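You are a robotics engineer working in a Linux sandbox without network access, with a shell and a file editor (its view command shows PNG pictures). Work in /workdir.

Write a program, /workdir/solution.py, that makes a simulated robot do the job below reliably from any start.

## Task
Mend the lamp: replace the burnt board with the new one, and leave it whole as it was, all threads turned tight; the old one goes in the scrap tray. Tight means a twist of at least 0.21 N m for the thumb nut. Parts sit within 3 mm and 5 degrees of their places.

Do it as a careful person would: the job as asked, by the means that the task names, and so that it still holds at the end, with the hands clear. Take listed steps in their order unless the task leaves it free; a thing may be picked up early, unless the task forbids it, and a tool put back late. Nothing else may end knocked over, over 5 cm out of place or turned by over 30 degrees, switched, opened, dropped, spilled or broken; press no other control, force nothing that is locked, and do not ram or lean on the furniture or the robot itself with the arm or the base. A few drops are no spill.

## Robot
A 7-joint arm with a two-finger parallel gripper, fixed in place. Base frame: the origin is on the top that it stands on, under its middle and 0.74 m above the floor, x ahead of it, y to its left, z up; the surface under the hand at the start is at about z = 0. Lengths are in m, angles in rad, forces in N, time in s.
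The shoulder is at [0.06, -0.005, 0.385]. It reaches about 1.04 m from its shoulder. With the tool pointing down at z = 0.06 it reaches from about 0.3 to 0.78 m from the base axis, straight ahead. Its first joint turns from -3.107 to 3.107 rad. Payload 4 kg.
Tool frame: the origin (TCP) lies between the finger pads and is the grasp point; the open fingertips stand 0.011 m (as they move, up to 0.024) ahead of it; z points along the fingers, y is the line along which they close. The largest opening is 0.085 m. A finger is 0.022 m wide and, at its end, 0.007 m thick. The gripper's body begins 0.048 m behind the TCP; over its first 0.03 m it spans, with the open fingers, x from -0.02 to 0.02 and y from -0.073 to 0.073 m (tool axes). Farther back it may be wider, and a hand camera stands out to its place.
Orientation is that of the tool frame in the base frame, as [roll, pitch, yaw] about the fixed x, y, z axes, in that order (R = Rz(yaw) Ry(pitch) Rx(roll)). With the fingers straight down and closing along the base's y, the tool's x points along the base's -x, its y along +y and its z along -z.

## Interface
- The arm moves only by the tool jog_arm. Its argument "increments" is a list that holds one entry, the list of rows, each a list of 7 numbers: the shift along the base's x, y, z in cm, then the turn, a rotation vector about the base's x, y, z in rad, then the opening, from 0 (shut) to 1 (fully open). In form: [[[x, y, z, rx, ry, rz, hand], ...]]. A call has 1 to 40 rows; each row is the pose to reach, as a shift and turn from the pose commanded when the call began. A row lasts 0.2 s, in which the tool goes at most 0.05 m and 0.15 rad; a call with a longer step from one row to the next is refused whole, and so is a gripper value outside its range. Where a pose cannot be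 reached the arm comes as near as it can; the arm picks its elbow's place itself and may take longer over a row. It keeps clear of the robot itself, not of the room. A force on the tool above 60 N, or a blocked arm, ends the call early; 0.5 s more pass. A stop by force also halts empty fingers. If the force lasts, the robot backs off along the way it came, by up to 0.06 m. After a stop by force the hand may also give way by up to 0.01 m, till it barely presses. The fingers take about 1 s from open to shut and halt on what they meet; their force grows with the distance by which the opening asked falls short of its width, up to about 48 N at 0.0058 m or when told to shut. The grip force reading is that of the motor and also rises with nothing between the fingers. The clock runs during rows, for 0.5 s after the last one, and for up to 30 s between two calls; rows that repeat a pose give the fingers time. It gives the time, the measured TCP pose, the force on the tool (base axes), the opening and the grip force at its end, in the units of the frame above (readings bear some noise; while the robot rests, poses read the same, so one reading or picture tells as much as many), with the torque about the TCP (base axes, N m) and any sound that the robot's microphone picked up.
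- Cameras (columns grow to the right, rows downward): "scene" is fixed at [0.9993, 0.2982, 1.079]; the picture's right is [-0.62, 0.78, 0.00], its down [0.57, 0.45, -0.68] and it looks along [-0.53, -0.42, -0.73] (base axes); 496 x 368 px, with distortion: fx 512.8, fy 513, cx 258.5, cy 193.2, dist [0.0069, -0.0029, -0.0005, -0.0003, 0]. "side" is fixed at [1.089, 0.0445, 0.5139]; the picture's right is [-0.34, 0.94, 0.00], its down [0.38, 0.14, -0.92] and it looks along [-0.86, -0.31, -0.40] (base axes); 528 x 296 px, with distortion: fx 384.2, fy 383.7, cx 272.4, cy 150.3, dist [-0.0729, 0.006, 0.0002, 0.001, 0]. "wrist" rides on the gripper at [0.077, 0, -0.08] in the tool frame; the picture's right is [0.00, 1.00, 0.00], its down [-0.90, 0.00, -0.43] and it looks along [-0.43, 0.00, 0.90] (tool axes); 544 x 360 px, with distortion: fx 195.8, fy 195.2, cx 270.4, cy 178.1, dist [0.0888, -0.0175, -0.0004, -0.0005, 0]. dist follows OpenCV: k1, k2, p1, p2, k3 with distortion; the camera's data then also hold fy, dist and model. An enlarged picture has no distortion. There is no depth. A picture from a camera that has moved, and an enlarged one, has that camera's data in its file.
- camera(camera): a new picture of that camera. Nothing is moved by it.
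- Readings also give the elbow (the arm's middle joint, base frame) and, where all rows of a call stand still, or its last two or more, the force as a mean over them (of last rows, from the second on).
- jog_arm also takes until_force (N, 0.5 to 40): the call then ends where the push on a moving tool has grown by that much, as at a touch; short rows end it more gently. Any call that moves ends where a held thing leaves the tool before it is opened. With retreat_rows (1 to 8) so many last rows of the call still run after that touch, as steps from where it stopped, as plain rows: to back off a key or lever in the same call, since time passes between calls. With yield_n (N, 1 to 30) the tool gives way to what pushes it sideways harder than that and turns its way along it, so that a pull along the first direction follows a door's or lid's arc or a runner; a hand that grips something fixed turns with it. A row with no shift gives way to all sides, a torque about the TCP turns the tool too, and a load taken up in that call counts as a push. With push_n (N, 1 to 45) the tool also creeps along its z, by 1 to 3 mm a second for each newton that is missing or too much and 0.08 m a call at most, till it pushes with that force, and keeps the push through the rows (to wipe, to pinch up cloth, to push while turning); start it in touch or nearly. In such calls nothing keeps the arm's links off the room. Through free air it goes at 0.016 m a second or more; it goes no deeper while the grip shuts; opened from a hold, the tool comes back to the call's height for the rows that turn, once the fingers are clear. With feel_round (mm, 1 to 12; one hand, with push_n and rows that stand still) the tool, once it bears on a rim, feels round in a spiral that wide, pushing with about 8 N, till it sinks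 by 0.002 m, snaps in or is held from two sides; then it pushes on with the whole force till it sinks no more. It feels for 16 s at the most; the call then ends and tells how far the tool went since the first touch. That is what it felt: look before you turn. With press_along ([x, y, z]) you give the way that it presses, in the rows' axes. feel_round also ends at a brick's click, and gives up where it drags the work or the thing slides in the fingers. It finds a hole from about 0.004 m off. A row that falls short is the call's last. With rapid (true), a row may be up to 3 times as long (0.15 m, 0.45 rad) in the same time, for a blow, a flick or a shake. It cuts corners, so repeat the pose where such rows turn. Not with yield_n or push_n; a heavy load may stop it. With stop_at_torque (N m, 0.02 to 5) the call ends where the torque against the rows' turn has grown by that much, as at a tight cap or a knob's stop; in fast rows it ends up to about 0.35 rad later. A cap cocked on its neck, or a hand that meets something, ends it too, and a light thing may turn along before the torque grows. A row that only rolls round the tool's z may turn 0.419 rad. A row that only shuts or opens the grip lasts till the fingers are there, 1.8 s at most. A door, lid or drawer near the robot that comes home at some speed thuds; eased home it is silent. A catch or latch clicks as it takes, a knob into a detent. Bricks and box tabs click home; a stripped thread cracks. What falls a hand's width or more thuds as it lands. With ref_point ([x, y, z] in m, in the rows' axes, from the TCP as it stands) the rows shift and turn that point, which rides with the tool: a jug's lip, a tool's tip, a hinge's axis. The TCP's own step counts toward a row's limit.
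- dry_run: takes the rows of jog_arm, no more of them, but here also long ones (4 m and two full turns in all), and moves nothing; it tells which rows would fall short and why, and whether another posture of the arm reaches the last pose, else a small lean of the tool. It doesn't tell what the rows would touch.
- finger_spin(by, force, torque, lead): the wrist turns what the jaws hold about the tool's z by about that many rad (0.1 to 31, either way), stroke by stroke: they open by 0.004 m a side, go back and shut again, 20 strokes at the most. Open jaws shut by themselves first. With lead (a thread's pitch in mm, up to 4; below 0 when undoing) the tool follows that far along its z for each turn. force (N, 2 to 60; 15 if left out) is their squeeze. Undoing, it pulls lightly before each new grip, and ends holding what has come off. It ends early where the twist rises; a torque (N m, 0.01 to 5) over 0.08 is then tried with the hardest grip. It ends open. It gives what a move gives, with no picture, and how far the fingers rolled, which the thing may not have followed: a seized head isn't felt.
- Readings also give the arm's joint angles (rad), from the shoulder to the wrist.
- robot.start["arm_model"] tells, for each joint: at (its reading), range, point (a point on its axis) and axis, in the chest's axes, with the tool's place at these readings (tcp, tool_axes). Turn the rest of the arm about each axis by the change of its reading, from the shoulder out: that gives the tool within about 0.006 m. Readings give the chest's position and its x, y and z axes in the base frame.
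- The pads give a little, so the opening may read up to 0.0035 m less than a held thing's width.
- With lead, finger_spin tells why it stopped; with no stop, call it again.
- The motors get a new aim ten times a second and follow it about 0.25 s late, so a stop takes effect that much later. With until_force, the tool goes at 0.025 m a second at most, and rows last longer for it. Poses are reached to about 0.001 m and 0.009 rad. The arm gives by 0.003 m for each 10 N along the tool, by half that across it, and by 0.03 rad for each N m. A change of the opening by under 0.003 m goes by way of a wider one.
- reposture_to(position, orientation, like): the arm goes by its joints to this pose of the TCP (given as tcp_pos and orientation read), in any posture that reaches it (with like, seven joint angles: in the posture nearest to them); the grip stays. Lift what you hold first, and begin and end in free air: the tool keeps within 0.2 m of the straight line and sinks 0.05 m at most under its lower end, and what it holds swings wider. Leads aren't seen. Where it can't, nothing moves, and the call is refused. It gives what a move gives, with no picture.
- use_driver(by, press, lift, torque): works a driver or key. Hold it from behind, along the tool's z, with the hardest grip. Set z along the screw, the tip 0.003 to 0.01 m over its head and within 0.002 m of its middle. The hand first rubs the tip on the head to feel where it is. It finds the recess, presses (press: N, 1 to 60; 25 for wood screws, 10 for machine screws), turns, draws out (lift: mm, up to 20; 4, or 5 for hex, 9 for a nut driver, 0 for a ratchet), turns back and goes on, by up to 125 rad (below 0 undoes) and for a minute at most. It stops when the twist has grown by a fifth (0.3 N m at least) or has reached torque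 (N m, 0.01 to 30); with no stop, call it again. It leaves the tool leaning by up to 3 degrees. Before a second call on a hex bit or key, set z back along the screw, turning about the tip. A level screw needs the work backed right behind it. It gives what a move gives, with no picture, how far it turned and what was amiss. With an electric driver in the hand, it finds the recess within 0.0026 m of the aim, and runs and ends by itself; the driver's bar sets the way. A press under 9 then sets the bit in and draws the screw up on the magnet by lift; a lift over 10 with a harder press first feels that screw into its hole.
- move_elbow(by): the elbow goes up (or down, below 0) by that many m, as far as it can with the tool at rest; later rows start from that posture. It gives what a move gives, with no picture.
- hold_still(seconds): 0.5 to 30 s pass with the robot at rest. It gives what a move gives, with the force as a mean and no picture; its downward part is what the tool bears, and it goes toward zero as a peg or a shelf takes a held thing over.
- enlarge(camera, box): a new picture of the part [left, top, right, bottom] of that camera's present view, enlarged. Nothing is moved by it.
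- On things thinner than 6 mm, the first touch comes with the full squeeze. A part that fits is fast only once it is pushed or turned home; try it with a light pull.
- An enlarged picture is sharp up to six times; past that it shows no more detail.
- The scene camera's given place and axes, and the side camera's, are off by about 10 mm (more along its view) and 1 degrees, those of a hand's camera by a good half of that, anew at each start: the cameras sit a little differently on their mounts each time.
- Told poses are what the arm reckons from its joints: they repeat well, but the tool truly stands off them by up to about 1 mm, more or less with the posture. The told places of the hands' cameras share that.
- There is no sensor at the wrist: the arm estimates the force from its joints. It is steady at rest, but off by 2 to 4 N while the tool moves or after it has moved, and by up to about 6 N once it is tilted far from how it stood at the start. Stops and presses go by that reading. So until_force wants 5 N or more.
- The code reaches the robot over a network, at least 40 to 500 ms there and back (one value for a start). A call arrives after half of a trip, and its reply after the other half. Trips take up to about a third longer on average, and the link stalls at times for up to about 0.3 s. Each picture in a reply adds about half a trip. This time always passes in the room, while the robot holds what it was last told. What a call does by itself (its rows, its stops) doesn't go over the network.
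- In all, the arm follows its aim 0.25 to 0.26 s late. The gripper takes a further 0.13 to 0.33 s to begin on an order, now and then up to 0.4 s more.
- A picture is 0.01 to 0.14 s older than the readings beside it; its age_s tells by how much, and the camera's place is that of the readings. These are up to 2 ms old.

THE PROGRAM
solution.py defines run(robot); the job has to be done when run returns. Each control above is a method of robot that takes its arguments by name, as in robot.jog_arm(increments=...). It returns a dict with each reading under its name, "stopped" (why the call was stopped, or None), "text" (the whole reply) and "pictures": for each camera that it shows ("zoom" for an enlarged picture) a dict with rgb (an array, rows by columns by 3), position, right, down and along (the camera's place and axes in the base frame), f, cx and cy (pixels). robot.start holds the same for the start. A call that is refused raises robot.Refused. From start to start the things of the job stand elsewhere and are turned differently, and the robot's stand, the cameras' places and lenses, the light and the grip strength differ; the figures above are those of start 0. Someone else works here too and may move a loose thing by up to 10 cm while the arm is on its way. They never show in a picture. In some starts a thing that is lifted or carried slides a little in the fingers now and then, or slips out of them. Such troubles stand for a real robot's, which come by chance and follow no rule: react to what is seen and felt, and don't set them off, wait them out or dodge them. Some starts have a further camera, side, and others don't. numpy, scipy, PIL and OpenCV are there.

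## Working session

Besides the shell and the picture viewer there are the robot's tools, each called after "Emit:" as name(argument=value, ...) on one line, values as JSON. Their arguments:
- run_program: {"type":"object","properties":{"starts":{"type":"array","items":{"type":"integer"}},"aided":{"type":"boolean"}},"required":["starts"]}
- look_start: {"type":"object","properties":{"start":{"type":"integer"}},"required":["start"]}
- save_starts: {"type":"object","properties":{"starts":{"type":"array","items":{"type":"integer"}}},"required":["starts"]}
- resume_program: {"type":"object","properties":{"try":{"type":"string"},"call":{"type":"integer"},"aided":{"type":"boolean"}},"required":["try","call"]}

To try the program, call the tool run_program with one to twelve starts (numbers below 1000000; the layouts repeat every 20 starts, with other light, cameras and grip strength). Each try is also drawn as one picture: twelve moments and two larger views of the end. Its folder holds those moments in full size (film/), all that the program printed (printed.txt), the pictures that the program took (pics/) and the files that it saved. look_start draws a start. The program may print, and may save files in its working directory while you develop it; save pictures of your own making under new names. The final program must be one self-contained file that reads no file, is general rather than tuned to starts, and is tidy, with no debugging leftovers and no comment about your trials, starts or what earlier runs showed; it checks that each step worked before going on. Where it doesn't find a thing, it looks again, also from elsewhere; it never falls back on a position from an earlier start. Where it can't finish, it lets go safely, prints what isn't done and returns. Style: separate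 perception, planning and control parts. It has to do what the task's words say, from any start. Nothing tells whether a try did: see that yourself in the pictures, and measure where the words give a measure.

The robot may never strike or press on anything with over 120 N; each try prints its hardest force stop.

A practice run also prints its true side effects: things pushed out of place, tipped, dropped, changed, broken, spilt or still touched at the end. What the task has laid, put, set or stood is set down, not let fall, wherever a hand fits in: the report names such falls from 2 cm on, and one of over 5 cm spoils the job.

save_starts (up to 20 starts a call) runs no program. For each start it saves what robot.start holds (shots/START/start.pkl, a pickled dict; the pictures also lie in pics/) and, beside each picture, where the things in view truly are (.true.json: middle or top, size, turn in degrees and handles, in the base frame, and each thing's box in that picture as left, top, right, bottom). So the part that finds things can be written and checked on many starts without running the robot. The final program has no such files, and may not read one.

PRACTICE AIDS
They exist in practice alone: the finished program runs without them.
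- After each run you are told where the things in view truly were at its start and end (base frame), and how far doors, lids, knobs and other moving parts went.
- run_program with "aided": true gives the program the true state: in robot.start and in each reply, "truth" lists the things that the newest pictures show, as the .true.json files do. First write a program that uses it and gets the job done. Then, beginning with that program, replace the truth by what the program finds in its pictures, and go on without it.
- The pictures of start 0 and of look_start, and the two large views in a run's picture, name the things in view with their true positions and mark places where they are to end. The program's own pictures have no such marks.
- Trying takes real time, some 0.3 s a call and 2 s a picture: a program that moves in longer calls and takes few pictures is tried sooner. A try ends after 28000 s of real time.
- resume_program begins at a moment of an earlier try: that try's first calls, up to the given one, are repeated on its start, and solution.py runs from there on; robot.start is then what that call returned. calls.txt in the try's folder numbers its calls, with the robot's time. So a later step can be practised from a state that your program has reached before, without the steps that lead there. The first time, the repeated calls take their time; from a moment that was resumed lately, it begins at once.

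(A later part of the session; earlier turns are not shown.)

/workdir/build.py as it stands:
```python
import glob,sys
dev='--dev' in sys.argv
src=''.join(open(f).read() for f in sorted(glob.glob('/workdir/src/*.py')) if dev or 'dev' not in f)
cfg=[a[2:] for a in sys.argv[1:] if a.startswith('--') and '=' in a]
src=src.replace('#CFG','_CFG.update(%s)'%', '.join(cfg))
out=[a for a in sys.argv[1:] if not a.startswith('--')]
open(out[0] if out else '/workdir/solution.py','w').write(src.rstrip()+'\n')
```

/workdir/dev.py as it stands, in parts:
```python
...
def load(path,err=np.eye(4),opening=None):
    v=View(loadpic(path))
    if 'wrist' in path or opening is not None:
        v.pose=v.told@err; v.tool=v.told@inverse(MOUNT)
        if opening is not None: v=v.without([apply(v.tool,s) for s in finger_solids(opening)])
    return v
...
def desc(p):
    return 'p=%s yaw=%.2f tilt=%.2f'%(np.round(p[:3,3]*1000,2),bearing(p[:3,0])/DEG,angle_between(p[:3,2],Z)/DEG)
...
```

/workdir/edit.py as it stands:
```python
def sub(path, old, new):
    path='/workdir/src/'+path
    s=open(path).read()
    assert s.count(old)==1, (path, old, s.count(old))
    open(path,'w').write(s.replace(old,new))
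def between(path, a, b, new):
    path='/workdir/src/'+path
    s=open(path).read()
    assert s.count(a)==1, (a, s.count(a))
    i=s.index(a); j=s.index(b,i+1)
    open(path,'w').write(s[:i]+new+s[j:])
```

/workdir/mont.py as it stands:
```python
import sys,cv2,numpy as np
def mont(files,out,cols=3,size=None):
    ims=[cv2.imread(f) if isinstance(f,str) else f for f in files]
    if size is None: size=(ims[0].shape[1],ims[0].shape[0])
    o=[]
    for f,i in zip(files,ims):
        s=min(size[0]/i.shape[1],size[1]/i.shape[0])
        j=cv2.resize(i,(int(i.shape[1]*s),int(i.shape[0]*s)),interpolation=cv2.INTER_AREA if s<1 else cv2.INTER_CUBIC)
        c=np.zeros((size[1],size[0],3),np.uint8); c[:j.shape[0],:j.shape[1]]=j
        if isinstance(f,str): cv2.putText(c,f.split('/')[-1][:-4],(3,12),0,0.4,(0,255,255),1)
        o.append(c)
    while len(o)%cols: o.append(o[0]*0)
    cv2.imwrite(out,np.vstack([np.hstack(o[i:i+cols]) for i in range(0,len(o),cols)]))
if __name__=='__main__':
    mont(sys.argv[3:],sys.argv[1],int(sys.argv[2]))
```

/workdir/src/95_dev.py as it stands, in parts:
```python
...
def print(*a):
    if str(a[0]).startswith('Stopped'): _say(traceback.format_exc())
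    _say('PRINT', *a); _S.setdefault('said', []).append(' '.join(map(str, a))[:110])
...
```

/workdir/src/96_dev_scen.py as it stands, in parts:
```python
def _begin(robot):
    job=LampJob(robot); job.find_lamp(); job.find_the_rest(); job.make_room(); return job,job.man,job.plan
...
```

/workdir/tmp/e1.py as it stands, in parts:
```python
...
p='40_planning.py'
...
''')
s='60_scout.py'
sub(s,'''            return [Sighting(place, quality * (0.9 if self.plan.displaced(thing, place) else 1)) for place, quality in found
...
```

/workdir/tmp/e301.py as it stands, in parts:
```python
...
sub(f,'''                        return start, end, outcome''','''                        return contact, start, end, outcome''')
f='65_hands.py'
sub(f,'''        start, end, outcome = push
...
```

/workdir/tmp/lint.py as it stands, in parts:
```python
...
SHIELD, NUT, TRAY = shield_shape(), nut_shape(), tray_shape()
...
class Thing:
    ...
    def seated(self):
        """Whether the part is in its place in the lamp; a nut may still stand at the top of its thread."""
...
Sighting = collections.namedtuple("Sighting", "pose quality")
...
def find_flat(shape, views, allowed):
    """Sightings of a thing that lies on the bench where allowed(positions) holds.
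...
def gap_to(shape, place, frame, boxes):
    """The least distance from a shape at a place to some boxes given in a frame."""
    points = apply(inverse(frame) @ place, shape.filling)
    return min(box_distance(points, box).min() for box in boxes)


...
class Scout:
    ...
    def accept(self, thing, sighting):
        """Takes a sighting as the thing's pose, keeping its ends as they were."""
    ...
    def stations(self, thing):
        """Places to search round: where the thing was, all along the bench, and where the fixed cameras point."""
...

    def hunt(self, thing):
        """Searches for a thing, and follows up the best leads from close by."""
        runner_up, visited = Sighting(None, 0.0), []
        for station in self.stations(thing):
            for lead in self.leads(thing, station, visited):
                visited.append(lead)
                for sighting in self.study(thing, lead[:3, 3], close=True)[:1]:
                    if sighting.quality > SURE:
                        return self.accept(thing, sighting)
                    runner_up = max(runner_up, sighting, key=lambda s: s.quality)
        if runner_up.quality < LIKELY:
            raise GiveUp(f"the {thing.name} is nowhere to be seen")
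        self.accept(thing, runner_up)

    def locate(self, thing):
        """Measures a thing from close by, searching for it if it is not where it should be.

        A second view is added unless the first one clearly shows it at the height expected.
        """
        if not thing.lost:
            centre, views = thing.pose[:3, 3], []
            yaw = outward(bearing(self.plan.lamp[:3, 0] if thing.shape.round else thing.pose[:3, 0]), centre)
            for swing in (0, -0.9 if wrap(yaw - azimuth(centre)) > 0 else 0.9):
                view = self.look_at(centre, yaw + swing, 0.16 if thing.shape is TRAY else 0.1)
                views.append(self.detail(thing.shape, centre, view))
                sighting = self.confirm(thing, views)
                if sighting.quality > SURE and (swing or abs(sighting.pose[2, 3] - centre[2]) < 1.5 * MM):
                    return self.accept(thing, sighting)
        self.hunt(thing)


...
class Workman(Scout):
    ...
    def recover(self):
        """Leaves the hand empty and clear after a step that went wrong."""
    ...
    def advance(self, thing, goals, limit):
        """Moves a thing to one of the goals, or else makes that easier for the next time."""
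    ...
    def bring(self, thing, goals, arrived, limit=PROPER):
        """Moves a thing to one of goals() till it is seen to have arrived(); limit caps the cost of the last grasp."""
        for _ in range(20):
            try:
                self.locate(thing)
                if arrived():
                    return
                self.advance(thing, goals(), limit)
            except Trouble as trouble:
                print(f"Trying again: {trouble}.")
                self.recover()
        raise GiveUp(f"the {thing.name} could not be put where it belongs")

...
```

View /workdir/tmp/last.png

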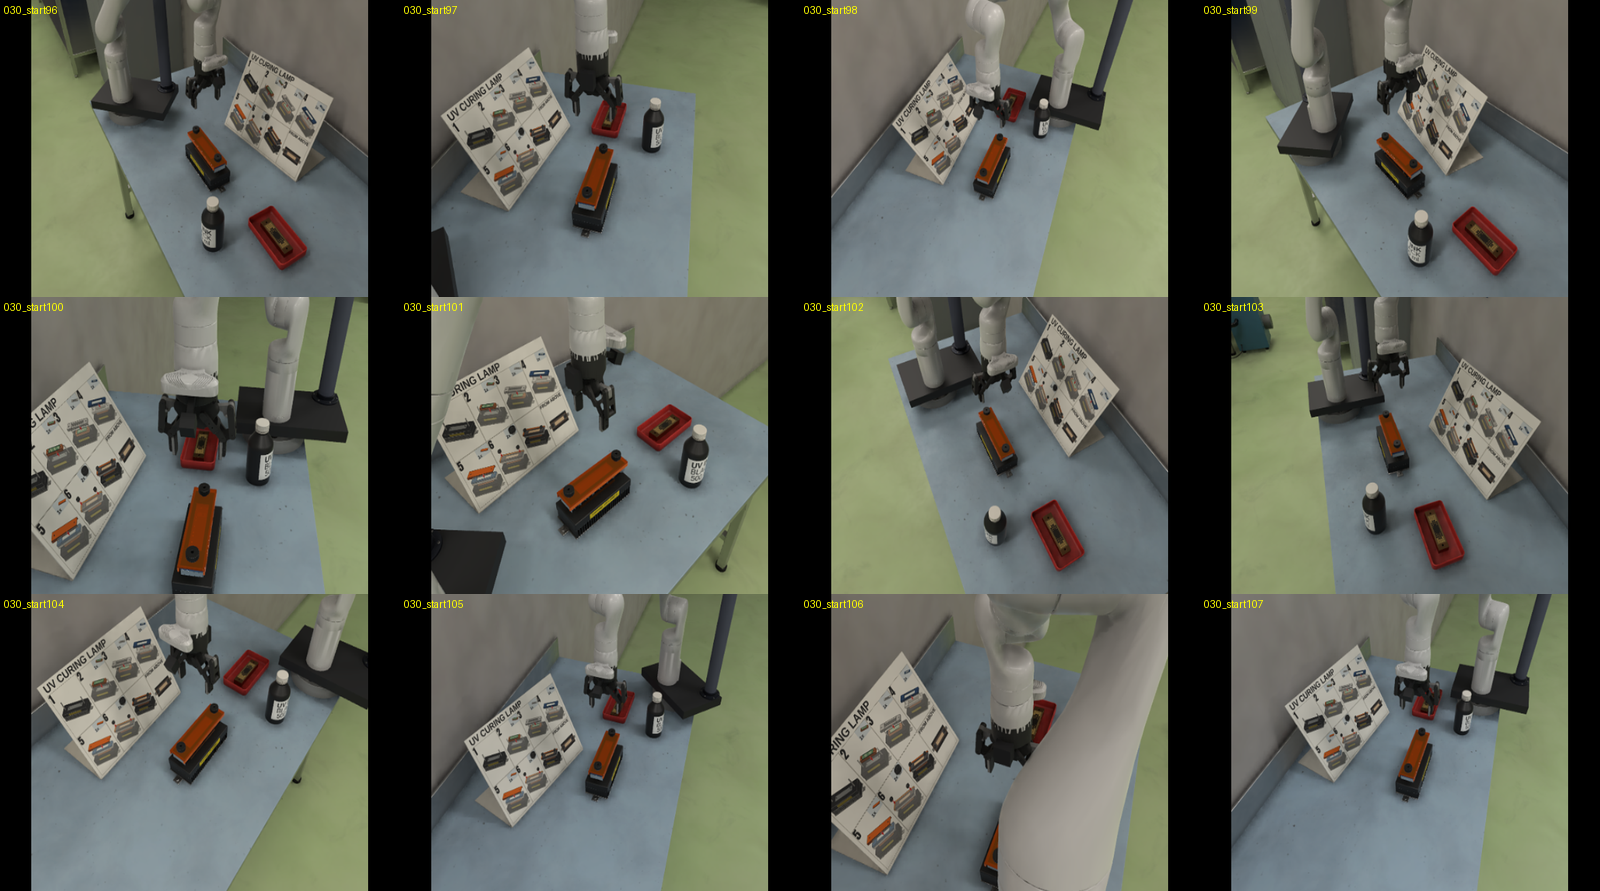

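Emit:
run_program(starts=[108,109,110,111,112,113,114,115,116,117,118,119], aided=false)

```text
start 108: the program ran to its end; ended at 1512 s after 912 calls; force stops 0; side effects: none; picture: runs/031_start108/film.png
truly, at the start (base frame, m): board middle [0.395, -0.038, 0.009], turned -40.0 degrees; reflector middle [0.469, 0.238, 0.08], turned 45.0 degrees; lamp window middle [0.469, 0.238, 0.093], turned 45.0 degrees; amber shield middle [0.469, 0.238, 0.096], turned 45.0 degrees; thumb nut middle [0.409, 0.178, 0.113], turned 45.0 degrees; thumb nut middle [0.529, 0.299, 0.113], turned 45.0 degrees; burnt board middle [0.469, 0.238, 0.064], turned 45.0 degrees; scrap top [0.7, 0.545, 0.004], turned 45.0 degrees; leaflet middle [0.207, 0.404, 0.133], turned 27.0 degrees
truly, at the end (base frame, m): board middle [0.469, 0.239, 0.064], turned 45.0 degrees; reflector middle [0.469, 0.239, 0.08], turned 45.0 degrees; lamp window middle [0.469, 0.238, 0.093], turned 45.0 degrees; amber shield middle [0.469, 0.238, 0.096], turned 45.0 degrees; thumb nut middle [0.409, 0.178, 0.113], turned 7.0 degrees; thumb nut middle [0.529, 0.299, 0.113], turned 108.0 degrees; burnt board middle [0.7, 0.545, 0.013], turned 45.0 degrees; scrap top [0.7, 0.545, 0.004], turned 45.0 degrees; lid middle [0.764, 0.34, 0.164], turned 38.0 degrees; leaflet middle [0.207, 0.404, 0.133], turned 27.0 degrees; full ink bottle middle [0.764, 0.34, 0.084], turned 38.0 degrees
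Trying again: the thing slipped out of the fingers.
The second thumb nut stands a twist of 0.49 N m.
The first thumb nut stands a twist of 0.58 N m.
The second thumb nut stands a twist of 0.57 N m.
The lamp is mended and the burnt board is in the scrap tray.

start 109: the program ran to its end; ended at 1481 s after 832 calls; force stops 0; side effects: none; picture: runs/031_start109/film.png
truly, at the start (base frame, m): board middle [0.762, -0.117, 0.009], turned -162.0 degrees; reflector middle [0.55, -0.187, 0.08], turned -180.0 degrees; amber shield middle [0.55, -0.187, 0.096], turned -180.0 degrees; thumb nut middle [0.635, -0.187, 0.113], turned -180.0 degrees; thumb nut middle [0.465, -0.187, 0.113], turned -180.0 degrees; burnt board middle [0.55, -0.187, 0.064], turned -180.0 degrees; scrap top [0.17, -0.24, 0.004], turned -180.0 degrees; lid middle [0.27, -0.05, 0.164], turned 173.0 degrees; full ink bottle middle [0.27, -0.05, 0.084], turned 173.0 degrees
truly, at the end (base frame, m): board middle [0.551, -0.187, 0.064], turned -180.0 degrees; reflector middle [0.551, -0.187, 0.08], turned -180.0 degrees; amber shield middle [0.55, -0.187, 0.096], turned -180.0 degrees; thumb nut middle [0.635, -0.187, 0.113], turned 164.0 degrees; thumb nut middle [0.465, -0.187, 0.113], turned 113.0 degrees; burnt board middle [0.172, -0.241, 0.013], turned 179.0 degrees; scrap top [0.17, -0.24, 0.004], turned -180.0 degrees; lid middle [0.27, -0.05, 0.164], turned 173.0 degrees; leaflet middle [0.644, -0.46, 0.133], turned -168.0 degrees; full ink bottle middle [0.27, -0.05, 0.084], turned 173.0 degrees
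Trying again: the thing slipped out of the fingers.
The second thumb nut stands a twist of 0.41 N m.
The first thumb nut stands a twist of 0.64 N m.
The second thumb nut stands a twist of 0.54 N m.
The lamp is mended and the burnt board is in the scrap tray.

start 110: the program ran to its end; ended at 1346 s after 778 calls; force stops 0; side effects: none; picture: runs/031_start110/film.png
truly, at the start (base frame, m): board middle [0.282, -0.095, 0.009], turned -151.0 degrees; reflector middle [0.5, -0.163, 0.08], turned 0.0 degrees; lamp window middle [0.5, -0.163, 0.093], turned 0.0 degrees; amber shield middle [0.5, -0.163, 0.096], turned 0.0 degrees; thumb nut middle [0.415, -0.163, 0.113], turned 0.0 degrees; thumb nut middle [0.585, -0.163, 0.113], turned 0.0 degrees; burnt board middle [0.5, -0.163, 0.064], turned 0.0 degrees; scrap top [0.88, -0.11, 0.004], turned 0.0 degrees; leaflet middle [0.404, 0.121, 0.133], turned -7.0 degrees; lid middle [0.78, -0.3, 0.164], turned -7.0 degrees
truly, at the end (base frame, m): board middle [0.499, -0.163, 0.064], turned -180.0 degrees; reflector middle [0.5, -0.163, 0.08], turned 0.0 degrees; lamp window middle [0.5, -0.163, 0.093], turned 0.0 degrees; amber shield middle [0.5, -0.162, 0.096], turned 0.0 degrees; thumb nut middle [0.415, -0.163, 0.113], turned -71.0 degrees; thumb nut middle [0.585, -0.163, 0.113], turned 54.0 degrees; burnt board middle [0.884, -0.111, 0.013], turned 0.0 degrees; scrap top [0.88, -0.11, 0.004], turned 0.0 degrees; lid middle [0.78, -0.3, 0.164], turned -7.0 degrees; leaflet middle [0.404, 0.121, 0.133], turned -7.0 degrees; full ink bottle middle [0.78, -0.3, 0.084], turned -7.0 degrees
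The second thumb nut stands a twist of 0.42 N m.
The first thumb nut stands a twist of 0.55 N m.
The second thumb nut stands a twist of 0.42 N m.
The lamp is mended and the burnt board is in the scrap tray.

start 111: the program ran to its end; ended at 1614 s after 944 calls; force stops 0; side effects: none; picture: runs/031_start111/film.png
truly, at the start (base frame, m): board middle [0.034, 0.296, 0.009], turned -166.0 degrees; reflector middle [0.45, 0.187, 0.08], turned 0.0 degrees; lamp window middle [0.45, 0.187, 0.093], turned 0.0 degrees; amber shield middle [0.45, 0.187, 0.096], turned 0.0 degrees; thumb nut middle [0.365, 0.187, 0.113], turned 0.0 degrees; thumb nut middle [0.535, 0.187, 0.113], turned 0.0 degrees; burnt board middle [0.45, 0.187, 0.064], turned 0.0 degrees; scrap top [0.83, 0.24, 0.004], turned 0.0 degrees; leaflet middle [0.415, 0.496, 0.133], turned 6.0 degrees
truly, at the end (base frame, m): board middle [0.451, 0.187, 0.064], turned 0.0 degrees; reflector middle [0.45, 0.187, 0.08], turned 0.0 degrees; lamp window middle [0.451, 0.187, 0.093], turned 0.0 degrees; amber shield middle [0.451, 0.186, 0.096], turned 0.0 degrees; thumb nut middle [0.365, 0.187, 0.113], turned -38.0 degrees; thumb nut middle [0.535, 0.187, 0.113], turned 43.0 degrees; burnt board middle [0.83, 0.24, 0.013], turned 0.0 degrees; scrap top [0.83, 0.24, 0.004], turned 0.0 degrees; lid middle [0.73, 0.05, 0.164], turned -7.0 degrees; leaflet middle [0.415, 0.496, 0.133], turned 6.0 degrees; full ink bottle middle [0.73, 0.05, 0.084], turned -7.0 degrees
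Trying again: the thing slipped out of the fingers.
Trying again: the first thumb nut is no longer where it was.
The second thumb nut stands a twist of 0.48 N m.
The first thumb nut stands a twist of 0.64 N m.
The second thumb nut stands a twist of 0.58 N m.
The lamp is mended and the burnt board is in the scrap tray.

start 112: the program ran to its end; ended at 1410 s after 773 calls; force stops 0; side effects: none; picture: runs/031_start112/film.png
truly, at the start (base frame, m): board middle [0.27, -0.226, 0.009], turned 176.0 degrees; reflector middle [0.5, -0.163, 0.08], turned 0.0 degrees; lamp window middle [0.5, -0.163, 0.093], turned 0.0 degrees; amber shield middle [0.5, -0.163, 0.096], turned 0.0 degrees; thumb nut middle [0.415, -0.163, 0.113], turned 0.0 degrees; thumb nut middle [0.585, -0.163, 0.113], turned 0.0 degrees; burnt board middle [0.5, -0.163, 0.064], turned 0.0 degrees; scrap top [0.88, -0.11, 0.004], turned 0.0 degrees
truly, at the end (base frame, m): board middle [0.5, -0.163, 0.064], turned -179.0 degrees; reflector middle [0.499, -0.163, 0.08], turned 0.0 degrees; lamp window middle [0.501, -0.163, 0.093], turned 0.0 degrees; amber shield middle [0.5, -0.162, 0.096], turned 0.0 degrees; thumb nut middle [0.415, -0.163, 0.113], turned -10.0 degrees; thumb nut middle [0.585, -0.163, 0.113], turned -8.0 degrees; burnt board middle [0.881, -0.111, 0.013], turned 0.0 degrees; scrap top [0.88, -0.11, 0.004], turned 0.0 degrees; leaflet middle [0.49, 0.059, 0.133], turned -19.0 degrees; lid middle [0.78, -0.3, 0.164], turned -7.0 degrees; full ink bottle middle [0.78, -0.3, 0.084], turned -7.0 degrees
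The second thumb nut stands a twist of 0.39 N m.
The first thumb nut stands a twist of 0.44 N m.
The second thumb nut stands a twist of 0.38 N m.
The lamp is mended and the burnt board is in the scrap tray.

start 113: the program ran to its end; ended at 1652 s after 912 calls; force stops 0; side effects: none; picture: runs/031_start113/film.png
truly, at the start (base frame, m): board middle [0.935, -0.201, 0.009], turned 124.0 degrees; reflector middle [0.55, -0.187, 0.08], turned -180.0 degrees; lamp window middle [0.55, -0.187, 0.093], turned 180.0 degrees; amber shield middle [0.55, -0.187, 0.096], turned -180.0 degrees; thumb nut middle [0.635, -0.187, 0.113], turned 180.0 degrees; thumb nut middle [0.465, -0.187, 0.113], turned 180.0 degrees; burnt board middle [0.55, -0.187, 0.064], turned -180.0 degrees; scrap top [0.17, -0.24, 0.004], turned 180.0 degrees; lid middle [0.27, -0.05, 0.164], turned 173.0 degrees; full ink bottle middle [0.27, -0.05, 0.084], turned 173.0 degrees
truly, at the end (base frame, m): board middle [0.55, -0.187, 0.064], turned -180.0 degrees; reflector middle [0.55, -0.187, 0.08], turned 180.0 degrees; lamp window middle [0.55, -0.187, 0.093], turned -180.0 degrees; amber shield middle [0.55, -0.187, 0.096], turned 180.0 degrees; thumb nut middle [0.635, -0.187, 0.113], turned -167.0 degrees; thumb nut middle [0.465, -0.187, 0.113], turned 139.0 degrees; burnt board middle [0.173, -0.241, 0.013], turned -180.0 degrees; scrap top [0.17, -0.24, 0.004], turned 180.0 degrees; lid middle [0.27, -0.05, 0.164], turned 173.0 degrees; full ink bottle middle [0.27, -0.05, 0.084], turned 173.0 degrees; leaflet middle [0.437, -0.495, 0.133], turned 177.0 degrees
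The second thumb nut stands a twist of 0.39 N m.
The first thumb nut stands a twist of 0.36 N m.
The second thumb nut stands a twist of 0.50 N m.
The lamp is mended and the burnt board is in the scrap tray.

start 114: the program ran to its end; ended at 1557 s after 837 calls; force stops 0; side effects: none; picture: runs/031_start114/film.png
truly, at the start (base frame, m): board middle [0.276, 0.114, 0.009], turned 156.0 degrees; reflector middle [0.469, 0.238, 0.08], turned 45.0 degrees; lamp window middle [0.469, 0.238, 0.093], turned 45.0 degrees; amber shield middle [0.469, 0.238, 0.096], turned 45.0 degrees; thumb nut middle [0.409, 0.178, 0.113], turned 45.0 degrees; thumb nut middle [0.529, 0.299, 0.113], turned 45.0 degrees; burnt board middle [0.469, 0.238, 0.064], turned 45.0 degrees; scrap top [0.7, 0.545, 0.004], turned 45.0 degrees; leaflet middle [0.26, 0.455, 0.133], turned 45.0 degrees; lid middle [0.764, 0.34, 0.164], turned 38.0 degrees
truly, at the end (base frame, m): board middle [0.469, 0.239, 0.064], turned -135.0 degrees; reflector middle [0.469, 0.238, 0.08], turned 45.0 degrees; lamp window middle [0.469, 0.239, 0.093], turned 45.0 degrees; amber shield middle [0.469, 0.239, 0.096], turned 45.0 degrees; thumb nut middle [0.409, 0.178, 0.113], turned 14.0 degrees; thumb nut middle [0.529, 0.299, 0.113], turned 25.0 degrees; burnt board middle [0.701, 0.545, 0.013], turned 45.0 degrees; scrap top [0.7, 0.545, 0.004], turned 45.0 degrees; lid middle [0.764, 0.34, 0.164], turned 38.0 degrees; leaflet middle [0.26, 0.455, 0.133], turned 45.0 degrees; full ink bottle middle [0.764, 0.34, 0.084], turned 38.0 degrees
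Trying again: the shield is no longer where it was.
The second thumb nut stands a twist of 0.39 N m.
The first thumb nut stands a twist of 0.50 N m.
The second thumb nut stands a twist of 0.41 N m.
The lamp is mended and the burnt board is in the scrap tray.

start 115: the program ran to its end; ended at 1667 s after 814 calls; force stops 0; side effects: none; picture: runs/031_start115/film.png
truly, at the start (base frame, m): board middle [0.296, -0.091, 0.009], turned 103.0 degrees; reflector middle [0.469, 0.238, 0.08], turned 45.0 degrees; lamp window middle [0.469, 0.238, 0.093], turned 45.0 degrees; amber shield middle [0.469, 0.238, 0.096], turned 45.0 degrees; thumb nut middle [0.409, 0.178, 0.113], turned 45.0 degrees; thumb nut middle [0.529, 0.298, 0.113], turned 45.0 degrees; burnt board middle [0.469, 0.238, 0.064], turned 45.0 degrees; scrap top [0.7, 0.544, 0.004], turned 45.0 degrees
truly, at the end (base frame, m): board middle [0.469, 0.238, 0.064], turned -135.0 degrees; reflector middle [0.469, 0.238, 0.08], turned 45.0 degrees; lamp window middle [0.469, 0.238, 0.093], turned 45.0 degrees; amber shield middle [0.469, 0.238, 0.096], turned 45.0 degrees; thumb nut middle [0.409, 0.178, 0.113], turned 8.0 degrees; thumb nut middle [0.529, 0.298, 0.113], turned 76.0 degrees; burnt board middle [0.7, 0.545, 0.013], turned 45.0 degrees; scrap top [0.7, 0.544, 0.004], turned 45.0 degrees; lid middle [0.764, 0.339, 0.164], turned 38.0 degrees; full ink bottle middle [0.764, 0.339, 0.084], turned 38.0 degrees; leaflet middle [0.2, 0.454, 0.133], turned 33.0 degrees
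The second thumb nut stands a twist of 0.39 N m.
The first thumb nut stands a twist of 0.42 N m.
The second thumb nut stands a twist of 0.48 N m.
The lamp is mended and the burnt board is in the scrap tray.

start 116: the program ran to its end; ended at 1318 s after 801 calls; force stops 0; side effects: none; picture: runs/031_start116/film.png
truly, at the start (base frame, m): board middle [0.029, 0.354, 0.009], turned -68.0 degrees; reflector middle [0.257, 0.45, 0.08], turned 45.0 degrees; lamp window middle [0.257, 0.45, 0.093], turned 45.0 degrees; amber shield middle [0.257, 0.45, 0.096], turned 45.0 degrees; thumb nut middle [0.197, 0.39, 0.113], turned 45.0 degrees; thumb nut middle [0.317, 0.511, 0.113], turned 45.0 degrees; burnt board middle [0.257, 0.45, 0.064], turned 45.0 degrees; scrap top [0.488, 0.757, 0.004], turned 45.0 degrees; lid middle [0.552, 0.552, 0.164], turned 38.0 degrees; full ink bottle middle [0.552, 0.552, 0.084], turned 38.0 degrees
truly, at the end (base frame, m): board middle [0.256, 0.451, 0.064], turned -135.0 degrees; reflector middle [0.256, 0.45, 0.08], turned 45.0 degrees; lamp window middle [0.257, 0.451, 0.093], turned 45.0 degrees; amber shield middle [0.256, 0.45, 0.096], turned 45.0 degrees; thumb nut middle [0.197, 0.39, 0.113], turned -15.0 degrees; thumb nut middle [0.317, 0.511, 0.113], turned 106.0 degrees; burnt board middle [0.489, 0.756, 0.013], turned 45.0 degrees; scrap top [0.488, 0.757, 0.004], turned 45.0 degrees; lid middle [0.552, 0.552, 0.164], turned 38.0 degrees; leaflet middle [0.034, 0.689, 0.133], turned 55.0 degrees; full ink bottle middle [0.552, 0.552, 0.084], turned 38.0 degrees
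The second thumb nut stands a twist of 0.39 N m.
The first thumb nut stands a twist of 0.51 N m.
The second thumb nut stands a twist of 0.86 N m.
The lamp is mended and the burnt board is in the scrap tray.

start 117: the program ran to its end; ended at 1473 s after 814 calls; force stops 0; side effects: none; picture: runs/031_start117/film.png
truly, at the start (base frame, m): board middle [0.325, 0.074, 0.009], turned -161.0 degrees; reflector middle [0.539, 0.168, 0.08], turned 45.0 degrees; lamp window middle [0.539, 0.168, 0.093], turned 45.0 degrees; amber shield middle [0.539, 0.168, 0.096], turned 45.0 degrees; thumb nut middle [0.479, 0.108, 0.113], turned 45.0 degrees; thumb nut middle [0.6, 0.228, 0.113], turned 45.0 degrees; burnt board middle [0.539, 0.168, 0.064], turned 45.0 degrees; scrap top [0.771, 0.474, 0.004], turned 45.0 degrees; leaflet middle [0.389, 0.476, 0.133], turned 38.0 degrees
truly, at the end (base frame, m): board middle [0.54, 0.168, 0.064], turned -135.0 degrees; reflector middle [0.54, 0.168, 0.08], turned 45.0 degrees; lamp window middle [0.54, 0.168, 0.093], turned 45.0 degrees; amber shield middle [0.54, 0.167, 0.096], turned 45.0 degrees; thumb nut middle [0.479, 0.108, 0.113], turned 17.0 degrees; thumb nut middle [0.6, 0.228, 0.113], turned 59.0 degrees; burnt board middle [0.772, 0.475, 0.013], turned 45.0 degrees; scrap top [0.771, 0.474, 0.004], turned 45.0 degrees; lid middle [0.834, 0.269, 0.164], turned 38.0 degrees; full ink bottle middle [0.834, 0.269, 0.084], turned 38.0 degrees; leaflet middle [0.389, 0.476, 0.133], turned 38.0 degrees
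The second thumb nut stands a twist of 0.41 N m.
The first thumb nut stands a twist of 0.40 N m.
The second thumb nut stands a twist of 0.69 N m.
The lamp is mended and the burnt board is in the scrap tray.

start 118: the program ran to its end; ended at 1172 s after 641 calls; force stops 0; side effects: uv burnt was dropped, not set down; picture: runs/031_start118/film.png
truly, at the start (base frame, m): board middle [0.825, -0.164, 0.009], turned 2.0 degrees; reflector middle [0.45, -0.187, 0.08], turned -180.0 degrees; lamp window middle [0.45, -0.187, 0.093], turned -180.0 degrees; amber shield middle [0.45, -0.187, 0.096], turned -180.0 degrees; thumb nut middle [0.535, -0.187, 0.113], turned -180.0 degrees; thumb nut middle [0.365, -0.187, 0.113], turned -180.0 degrees; burnt board middle [0.45, -0.187, 0.064], turned -180.0 degrees; scrap top [0.07, -0.24, 0.004], turned -180.0 degrees; leaflet middle [0.373, -0.469, 0.133], turned -178.0 degrees; lid middle [0.17, -0.05, 0.164], turned 173.0 degrees; scrap tray middle [0.07, -0.24, 0.015], turned -180.0 degrees
truly, at the end (base frame, m): board middle [0.825, -0.164, 0.009], turned 2.0 degrees; reflector middle [0.704, -0.066, 0.007], turned 180.0 degrees; lamp window middle [0.615, -0.291, 0.006], turned -180.0 degrees; amber shield middle [0.451, -0.033, 0.007], turned 177.0 degrees; thumb nut middle [0.645, -0.201, 0.01], turned -131.0 degrees; thumb nut middle [0.286, -0.263, 0.01], turned -136.0 degrees; burnt board middle [0.443, -0.089, 0.009], turned -176.0 degrees; scrap top [0.07, -0.24, 0.004], turned -180.0 degrees; lid middle [0.17, -0.05, 0.164], turned 173.0 degrees; full ink bottle middle [0.17, -0.05, 0.084], turned 173.0 degrees; leaflet middle [0.373, -0.469, 0.133], turned -178.0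 degrees
Trying again: the shield is gone from the fingers.
Trying again: the thing slipped out of the fingers.
Trying again: the fingers met something beside the burnt board.
Trying again: the fingers met something beside the burnt board.
Trying again: the fingers met something beside the burnt board.
Trying again: the fingers met something beside the burnt board.
Trying again: the fingers met something beside the burnt board.
Trying again: the fingers met something beside the burnt board.
Trying again: the fingers met something beside the burnt board.
Trying again: the fingers met something beside the burnt board.
Trying again: the fingers met something beside the burnt board.
Trying again: the fingers met something beside the burnt board.
Trying again: the fingers met something beside the burnt board.
Trying again: the fingers met something beside the burnt board.
Trying again: the fingers met something beside the burnt board.
Trying again: the fingers met something beside the burnt board.
Trying again: the fingers met something beside the burnt board.
Trying again: the fingers met something beside the burnt board.
Trying again: the fingers met something beside the burnt board.
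Trying again: the fingers met something beside the burnt board.
Trying again: the fingers met something beside the burnt board.
Stopped: the burnt board could not be put where it belongs. Not done: put the burnt board in the scrap tray; fit the new board; fit the reflector; fit the window; fit the shield; screw on the first thumb nut; screw the second thumb nut tight; screw the first thumb nut tight; check that the second thumb nut is still tight; check that the lamp is whole.

start 119: the program ran to its end; ended at 1438 s after 903 calls; force stops 0; side effects: none; picture: runs/031_start119/film.png
truly, at the start (base frame, m): board middle [0.135, 0.262, 0.009], turned -95.0 degrees; reflector middle [0.38, -0.115, 0.08], turned -45.0 degrees; amber shield middle [0.38, -0.115, 0.096], turned -45.0 degrees; thumb nut middle [0.32, -0.055, 0.113], turned -45.0 degrees; thumb nut middle [0.44, -0.175, 0.113], turned -45.0 degrees; burnt board middle [0.38, -0.115, 0.064], turned -45.0 degrees; scrap top [0.686, -0.346, 0.004], turned -45.0 degrees; leaflet middle [0.526, 0.127, 0.133], turned -56.0 degrees
truly, at the end (base frame, m): board middle [0.379, -0.116, 0.064], turned 135.0 degrees; reflector middle [0.379, -0.115, 0.08], turned -45.0 degrees; amber shield middle [0.379, -0.115, 0.096], turned -45.0 degrees; thumb nut middle [0.32, -0.055, 0.113], turned -141.0 degrees; thumb nut middle [0.44, -0.175, 0.113], turned -109.0 degrees; burnt board middle [0.686, -0.347, 0.013], turned -45.0 degrees; scrap top [0.686, -0.346, 0.004], turned -45.0 degrees; lid middle [0.481, -0.41, 0.164], turned -52.0 degrees; leaflet middle [0.526, 0.127, 0.133], turned -56.0 degrees; full ink bottle middle [0.481, -0.41, 0.084], turned -52.0 degrees
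Trying again: the thing slipped out of the fingers.
The second thumb nut stands a twist of 0.38 N m.
The first thumb nut stands a twist of 0.38 N m.
The second thumb nut stands a twist of 0.41 N m.
The lamp is mended and the burnt board is in the scrap tray.
```

```bash
cd /workdir; sed -n '395,470p' runs/031_start118/calls.txt | awk '{printf "%s:%s:%s ", $1,$2,$4}'; ls runs/031_start118/pics | grep png | tail -75 | tr '\n' ' '
```

```text
395:765.1:jog_arm 396:766.3:jog_arm 397:767.5:jog_arm 398:769.2:jog_arm 399:771.0:jog_arm 400:771.2:camera 401:774.1:jog_arm 402:776.3:jog_arm 403:778.6:jog_arm 404:781.4:jog_arm 405:782.5:jog_arm 406:782.8:camera 407:787.3:jog_arm 408:788.5:jog_arm 409:788.7:camera 410:793.2:jog_arm 411:794.4:jog_arm 412:794.6:camera 413:801.7:jog_arm 414:802.8:jog_arm 415:803.0:camera 416:807.5:jog_arm 417:808.7:jog_arm 418:808.9:camera 419:813.4:jog_arm 420:814.6:jog_arm 421:814.8:camera 422:838.0:jog_arm 423:841.8:jog_arm 424:843.0:jog_arm 425:843.2:camera 426:844.6:jog_arm 427:846.7:jog_arm 428:848.7:jog_arm 429:850.6:jog_arm 430:852.6:jog_arm 431:853.8:jog_arm 432:854.0:camera 433:856.0:jog_arm 434:858.1:jog_arm 435:859.3:jog_arm 436:859.6:camera 437:860.8:jog_arm 438:862.0:jog_arm 439:864.0:jog_arm 440:866.2:jog_arm 441:868.0:jog_arm 442:870.0:jog_arm 443:871.1:jog_arm 444:871.4:camera 445:873.3:jog_arm 446:875.5:jog_arm 447:876.6:jog_arm 448:876.9:camera 449:878.1:jog_arm 450:879.3:jog_arm 451:880.5:jog_arm 452:882.5:jog_arm 453:884.5:jog_arm 454:886.4:jog_arm 455:888.4:jog_arm 456:889.5:jog_arm 457:889.7:camera 458:892.0:jog_arm 459:894.2:jog_arm 460:895.4:jog_arm 461:895.6:camera 462:896.9:jog_arm 463:898.1:jog_arm 464:899.2:jog_arm 465:901.3:jog_arm 466:903.2:jog_arm 467:905.1:jog_arm 468:907.3:jog_arm 469:908.4:jog_arm 470:908.7:camera 225_zoom.png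 229_wrist.png 230_zoom.png 316_wrist.png 317_zoom.png 321_wrist.png 322_zoom.png 331_wrist.png 332_zoom.png 335_wrist.png 339_wrist.png 350_wrist.png 357_wrist.png 361_wrist.png 364_wrist.png 367_wrist.png 370_wrist.png 373_wrist.png 377_wrist.png 381_wrist.png 389_wrist.png 392_wrist.png 401_wrist.png 404_wrist.png 408_wrist.png 414_wrist.png 417_wrist.png 426_wrist.png 429_wrist.png 432_wrist.png 436_wrist.png 446_wrist.png 453_wrist.png 456_wrist.png 459_wrist.png 462_wrist.png 465_wrist.png 468_wrist.png 473_wrist.png 480_wrist.png 484_wrist.png 492_wrist.png 496_wrist.png 506_wrist.png 510_wrist.png 519_wrist.png 523_wrist.png 530_wrist.png 535_wrist.png 543_wrist.png 547_wrist.png 554_wrist.png 558_wrist.png 568_wrist.png 572_wrist.png 581_wrist.png 585_wrist.png 592_wrist.png 596_wrist.png 605_wrist.png 609_wrist.png 616_wrist.png 620_wrist.png 628_wrist.png 632_wrist.png 642_wrist.png 646_wrist.png 653_wrist.png 657_wrist.png 664_wrist.png 668_wrist.png 675_wrist.png 680_wrist.png 687_wrist.png 691_wrist.png 
```

View /workdir/runs/031_start118/film.png

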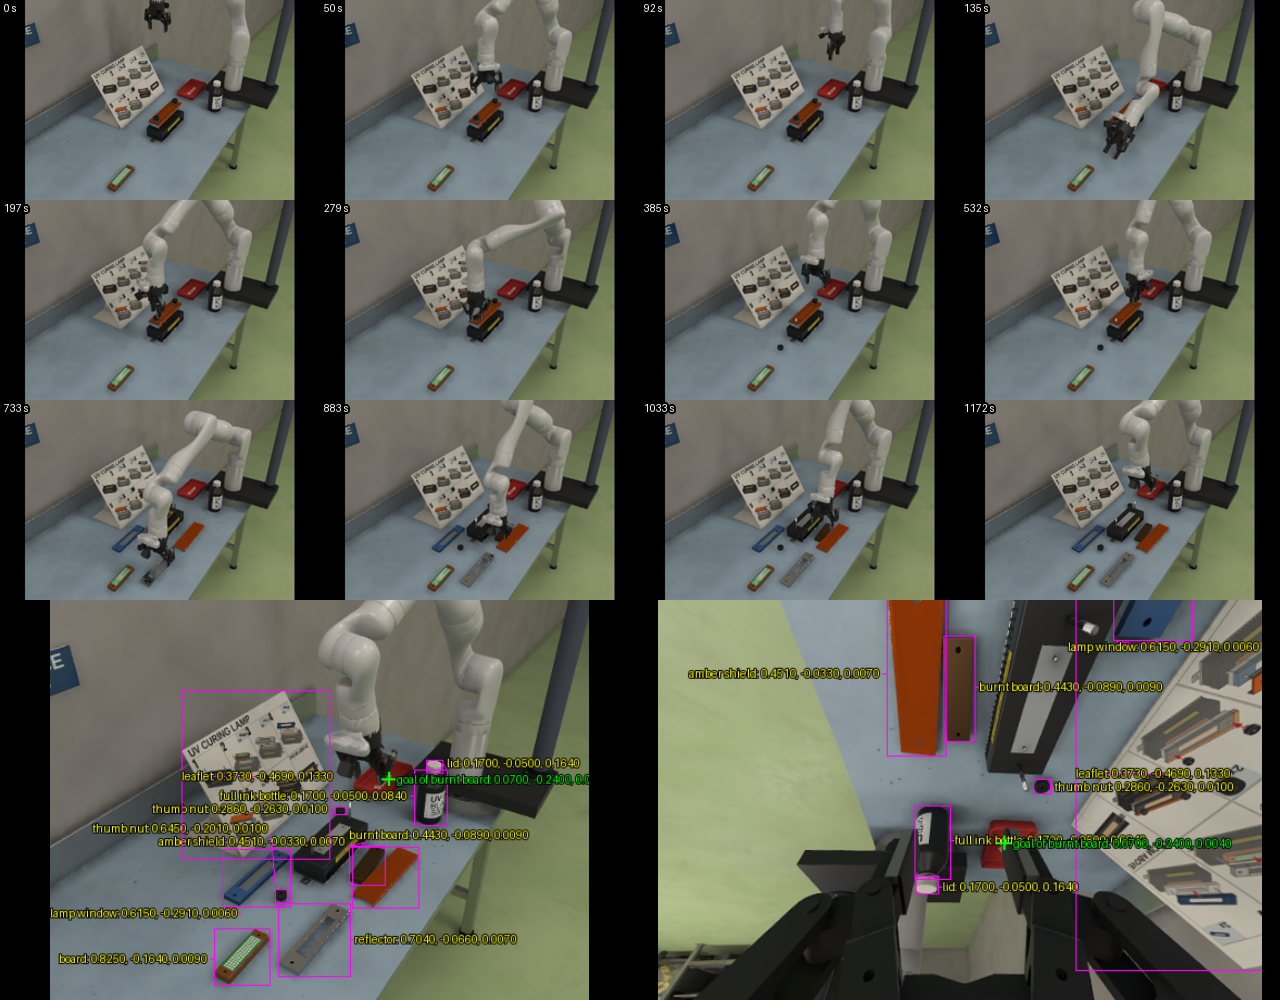

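```bash
cd /workdir && python3 mont.py tmp/m.png 3 $(for n in 361 364 377 446 453 473 484 496 510; do echo runs/031_start118/pics/${n}_wrist.png; done) && python3 -c "
import json
for n in (473,484,496,510,523,535,547,558,572):
    d=json.load(open(f'runs/031_start118/pics/{n}_wrist.json')); print(n,[round(x,3) for x in d['position']],[round(x,2) for x in d['along']],[round(x,2) for x in d['right']])"
```

```text
473 [0.551, -0.08, 0.126] [-0.58, -0.04, -0.81] [0.07, -1.0, 0.0]
484 [0.551, -0.08, 0.139] [-0.43, -0.03, -0.9] [0.08, -1.0, -0.0]
496 [0.582, -0.077, 0.126] [-0.58, -0.04, -0.81] [0.08, -1.0, -0.0]
510 [0.579, -0.078, 0.11] [-0.71, -0.05, -0.7] [0.08, -1.0, -0.0]
523 [0.574, -0.078, 0.092] [-0.82, -0.06, -0.57] [0.08, -1.0, -0.01]
535 [0.547, -0.08, 0.153] [-0.26, -0.02, -0.96] [0.08, -1.0, 0.0]
547 [0.604, -0.075, 0.093] [-0.82, -0.07, -0.57] [0.08, -1.0, -0.0]
558 [0.529, -0.081, 0.163] [-0.1, -0.0, -1.0] [0.08, -1.0, -0.0]
572 [0.508, -0.083, 0.17] [0.08, 0.01, -1.0] [0.08, -1.0, -0.01]
```

View /workdir/tmp/m.png

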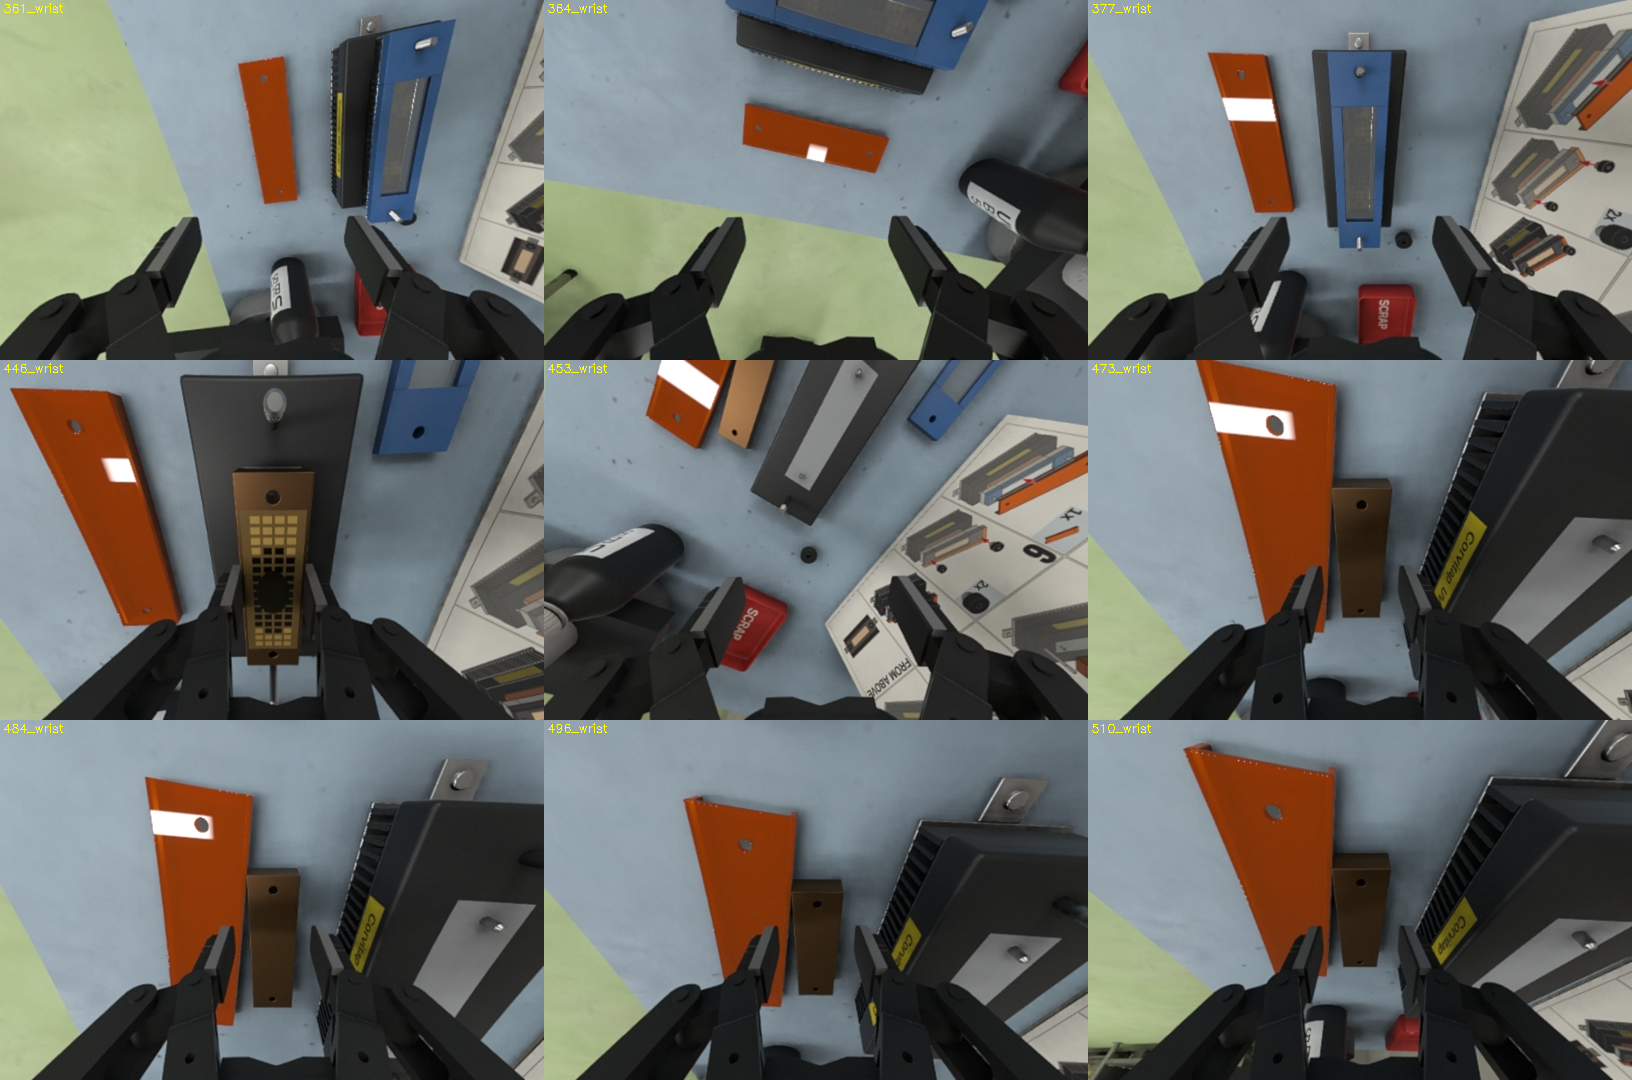

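```bash
cd /workdir && sed -n 1,40p dev.py | cut -c1-200 | head -30; cat > tmp/t31.py <<'EOF'
from dev import *
for grp in ((361,364),(367,370,373),(377,),(453,456,459),(462,465,468),(691,)):
    vs=[load(f'runs/031_start118/pics/{n}_wrist.png',np.eye(4),0.085) for n in grp]
    r=find_flat(SHIELD,vs,lambda p:np.linalg.norm(p[:,:2]-(.45,-.04),axis=1)<.08)
    r=sorted(r,key=lambda s:-s.quality)
    print(grp,[(desc(s.pose),round(s.quality,2)) for s in r[:1]])
EOF
PYTHONPATH=. python3 tmp/t31.py
```

```text
import subprocess,json,pickle,glob,os,time
subprocess.run(['python3','/workdir/build.py','/workdir/tmp/core.py'])
import sys; sys.path.insert(0,'/workdir/tmp')
from core import *
from mont import mont
np.set_printoptions(precision=4,suppress=True,linewidth=180)
MOUNT=pose((0.077,0,-0.08),Rotation.from_matrix(np.array([[0,1,0],[-0.9021,0,-0.4315],[-0.4315,0,0.9021]]).T).as_matrix())
def loadpic(path):
    d=json.load(open(path[:-4]+'.json')); d['rgb']=cv2.imread(path)[:,:,::-1].copy(); return d
def load(path,err=np.eye(4),opening=None):
    v=View(loadpic(path))
    if 'wrist' in path or opening is not None:
        v.pose=v.told@err; v.tool=v.told@inverse(MOUNT)
        if opening is not None: v=v.without([apply(v.tool,s) for s in finger_solids(opening)])
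    return v
def draw(v,things,k=2,shade=True):
    im=v.rgb[:,:,::-1].copy()
    if shade: im=im*(0.6+0.4*v.open[:,:,None])+np.array([40,0,40])*(1-v.open[:,:,None])
    im=cv2.resize(np.clip(im,0,255).astype(np.uint8),None,fx=k,fy=k,interpolation=cv2.INTER_CUBIC)
    for sh,pl in things:
        idx,px,n,o=visible_wires(sh,pl,v)
        for p,oo in zip(px,o): cv2.circle(im,tuple(int(round(c)) for c in ((p+0.5)*k-0.5)*8),8,(0,255,0) if oo else (255,255,0),-1,cv2.LINE_AA,3)
    return im
def desc(p):
    return 'p=%s yaw=%.2f tilt=%.2f'%(np.round(p[:3,3]*1000,2),bearing(p[:3,0])/DEG,angle_between(p[:3,2],Z)/DEG)
def twist(p): return np.r_[p[:3,3]*1000,Rotation.from_matrix(p[:3,:3]).as_rotvec()/DEG].round(2)
import core
class Run:
    def __init__(s,name):
        s.dir=f'/workdir/runs/{name}'; s.st=pickle.load(open(s.dir+'/state.pkl','rb')); s.log=s.st['log']; s.lamp=s.st['lamp']Traceback (most recent call last):
  File "/workdir/tmp/t31.py", line 1, in <module>
    from dev import *
  File "/workdir/dev.py", line 4, in <module>
    from core import *
  File "/workdir/tmp/core.py", line 13, in <module>
    import cv2
ModuleNotFoundError: No module named 'cv2'
```

```bash
cd /workdir && PYTHONPATH=.:$PYTHONPATH python3 tmp/t31.py
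```

```text
(361, 364) [('p=[448.1  -53.29   6.99] yaw=0.45 tilt=0.00', 0.57)]
(367, 370, 373) [('p=[452.95 -54.14   6.95] yaw=-178.89 tilt=0.11', 0.48)]
(377,) [('p=[447.63 -55.13   7.  ] yaw=-179.64 tilt=0.00', 0.71)]
(453, 456, 459) [('p=[450.53 -35.37   6.99] yaw=-2.94 tilt=0.00', 0.61)]
(462, 465, 468) [('p=[453.53 -34.72   6.78] yaw=177.16 tilt=0.09', 0.46)]
(691,) [('p=[439.6  -32.7    6.62] yaw=-3.05 tilt=0.09', 0.34)]
```

```bash
cd /workdir && cat > tmp/e302.py <<'EOF'
from edit import *
f='60_scout.py'
sub(f,'''    def hunt(self, thing):
        """Searches for a thing, and follows up the best leads from close by."""
        runner_up, visited = Sighting(None, 0.0), []
        for station in self.stations(thing):
''','''    def hunt(self, thing, widely=True):
        """Searches for a thing, everywhere or only round where it was, and follows up the best leads from close by."""
        runner_up, visited = Sighting(None, 0.0), []
        for station in itertools.islice(self.stations(thing), None if widely else 1):
''')
sub(f,'''    def locate(self, thing):
''','''    def locate(self, thing, widely=True):
''')
sub(f,'''                    return self.accept(thing, sighting)
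        self.hunt(thing)
''','''                    return self.accept(thing, sighting)
        self.hunt(thing, widely)

    def check_round(self, thing, setbacks):
        """Measures anew the loose things near a thing that may have been knocked: the more setbacks, the wider round."""
        for other in self.plan.things:
            if other is not thing and not other.seated():
                room = gap_to(thing.shape, thing.pose, other.pose, [other.shape.corners])
                if max(room, 0) < 0.05 * (setbacks + other.lost):
                    try:
                        self.locate(other, widely=False)
                    except GiveUp:
                        other.lost = True
''')
f='65_hands.py'
sub(f,'''        for _ in range(20):
            try:
                self.locate(thing)
                if arrived():
                    return
                self.advance(thing, goals(), limit)
            except Trouble as trouble:
                print(f"Trying again: {trouble}.")
                self.recover()
''','''        setbacks = 0
        for _ in range(20):
            try:
                self.locate(thing)
                if arrived():
                    return
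                self.check_round(thing, setbacks)
                self.advance(thing, goals(), limit)
                setbacks = 0
            except Trouble as trouble:
                print(f"Trying again: {trouble}.")
                self.recover()
                setbacks += 1
''')
EOF
PYTHONPATH=. python3 tmp/e302.py && cat >> src/96_dev_scen.py <<'EOF'
def _survey(robot): _begin(robot)
EOF
python3 build.py --dev --scenario='"_survey"' && python3 lint.py | grep -v shadows
```

```text
long [(1722, 121)] lines 2209
```

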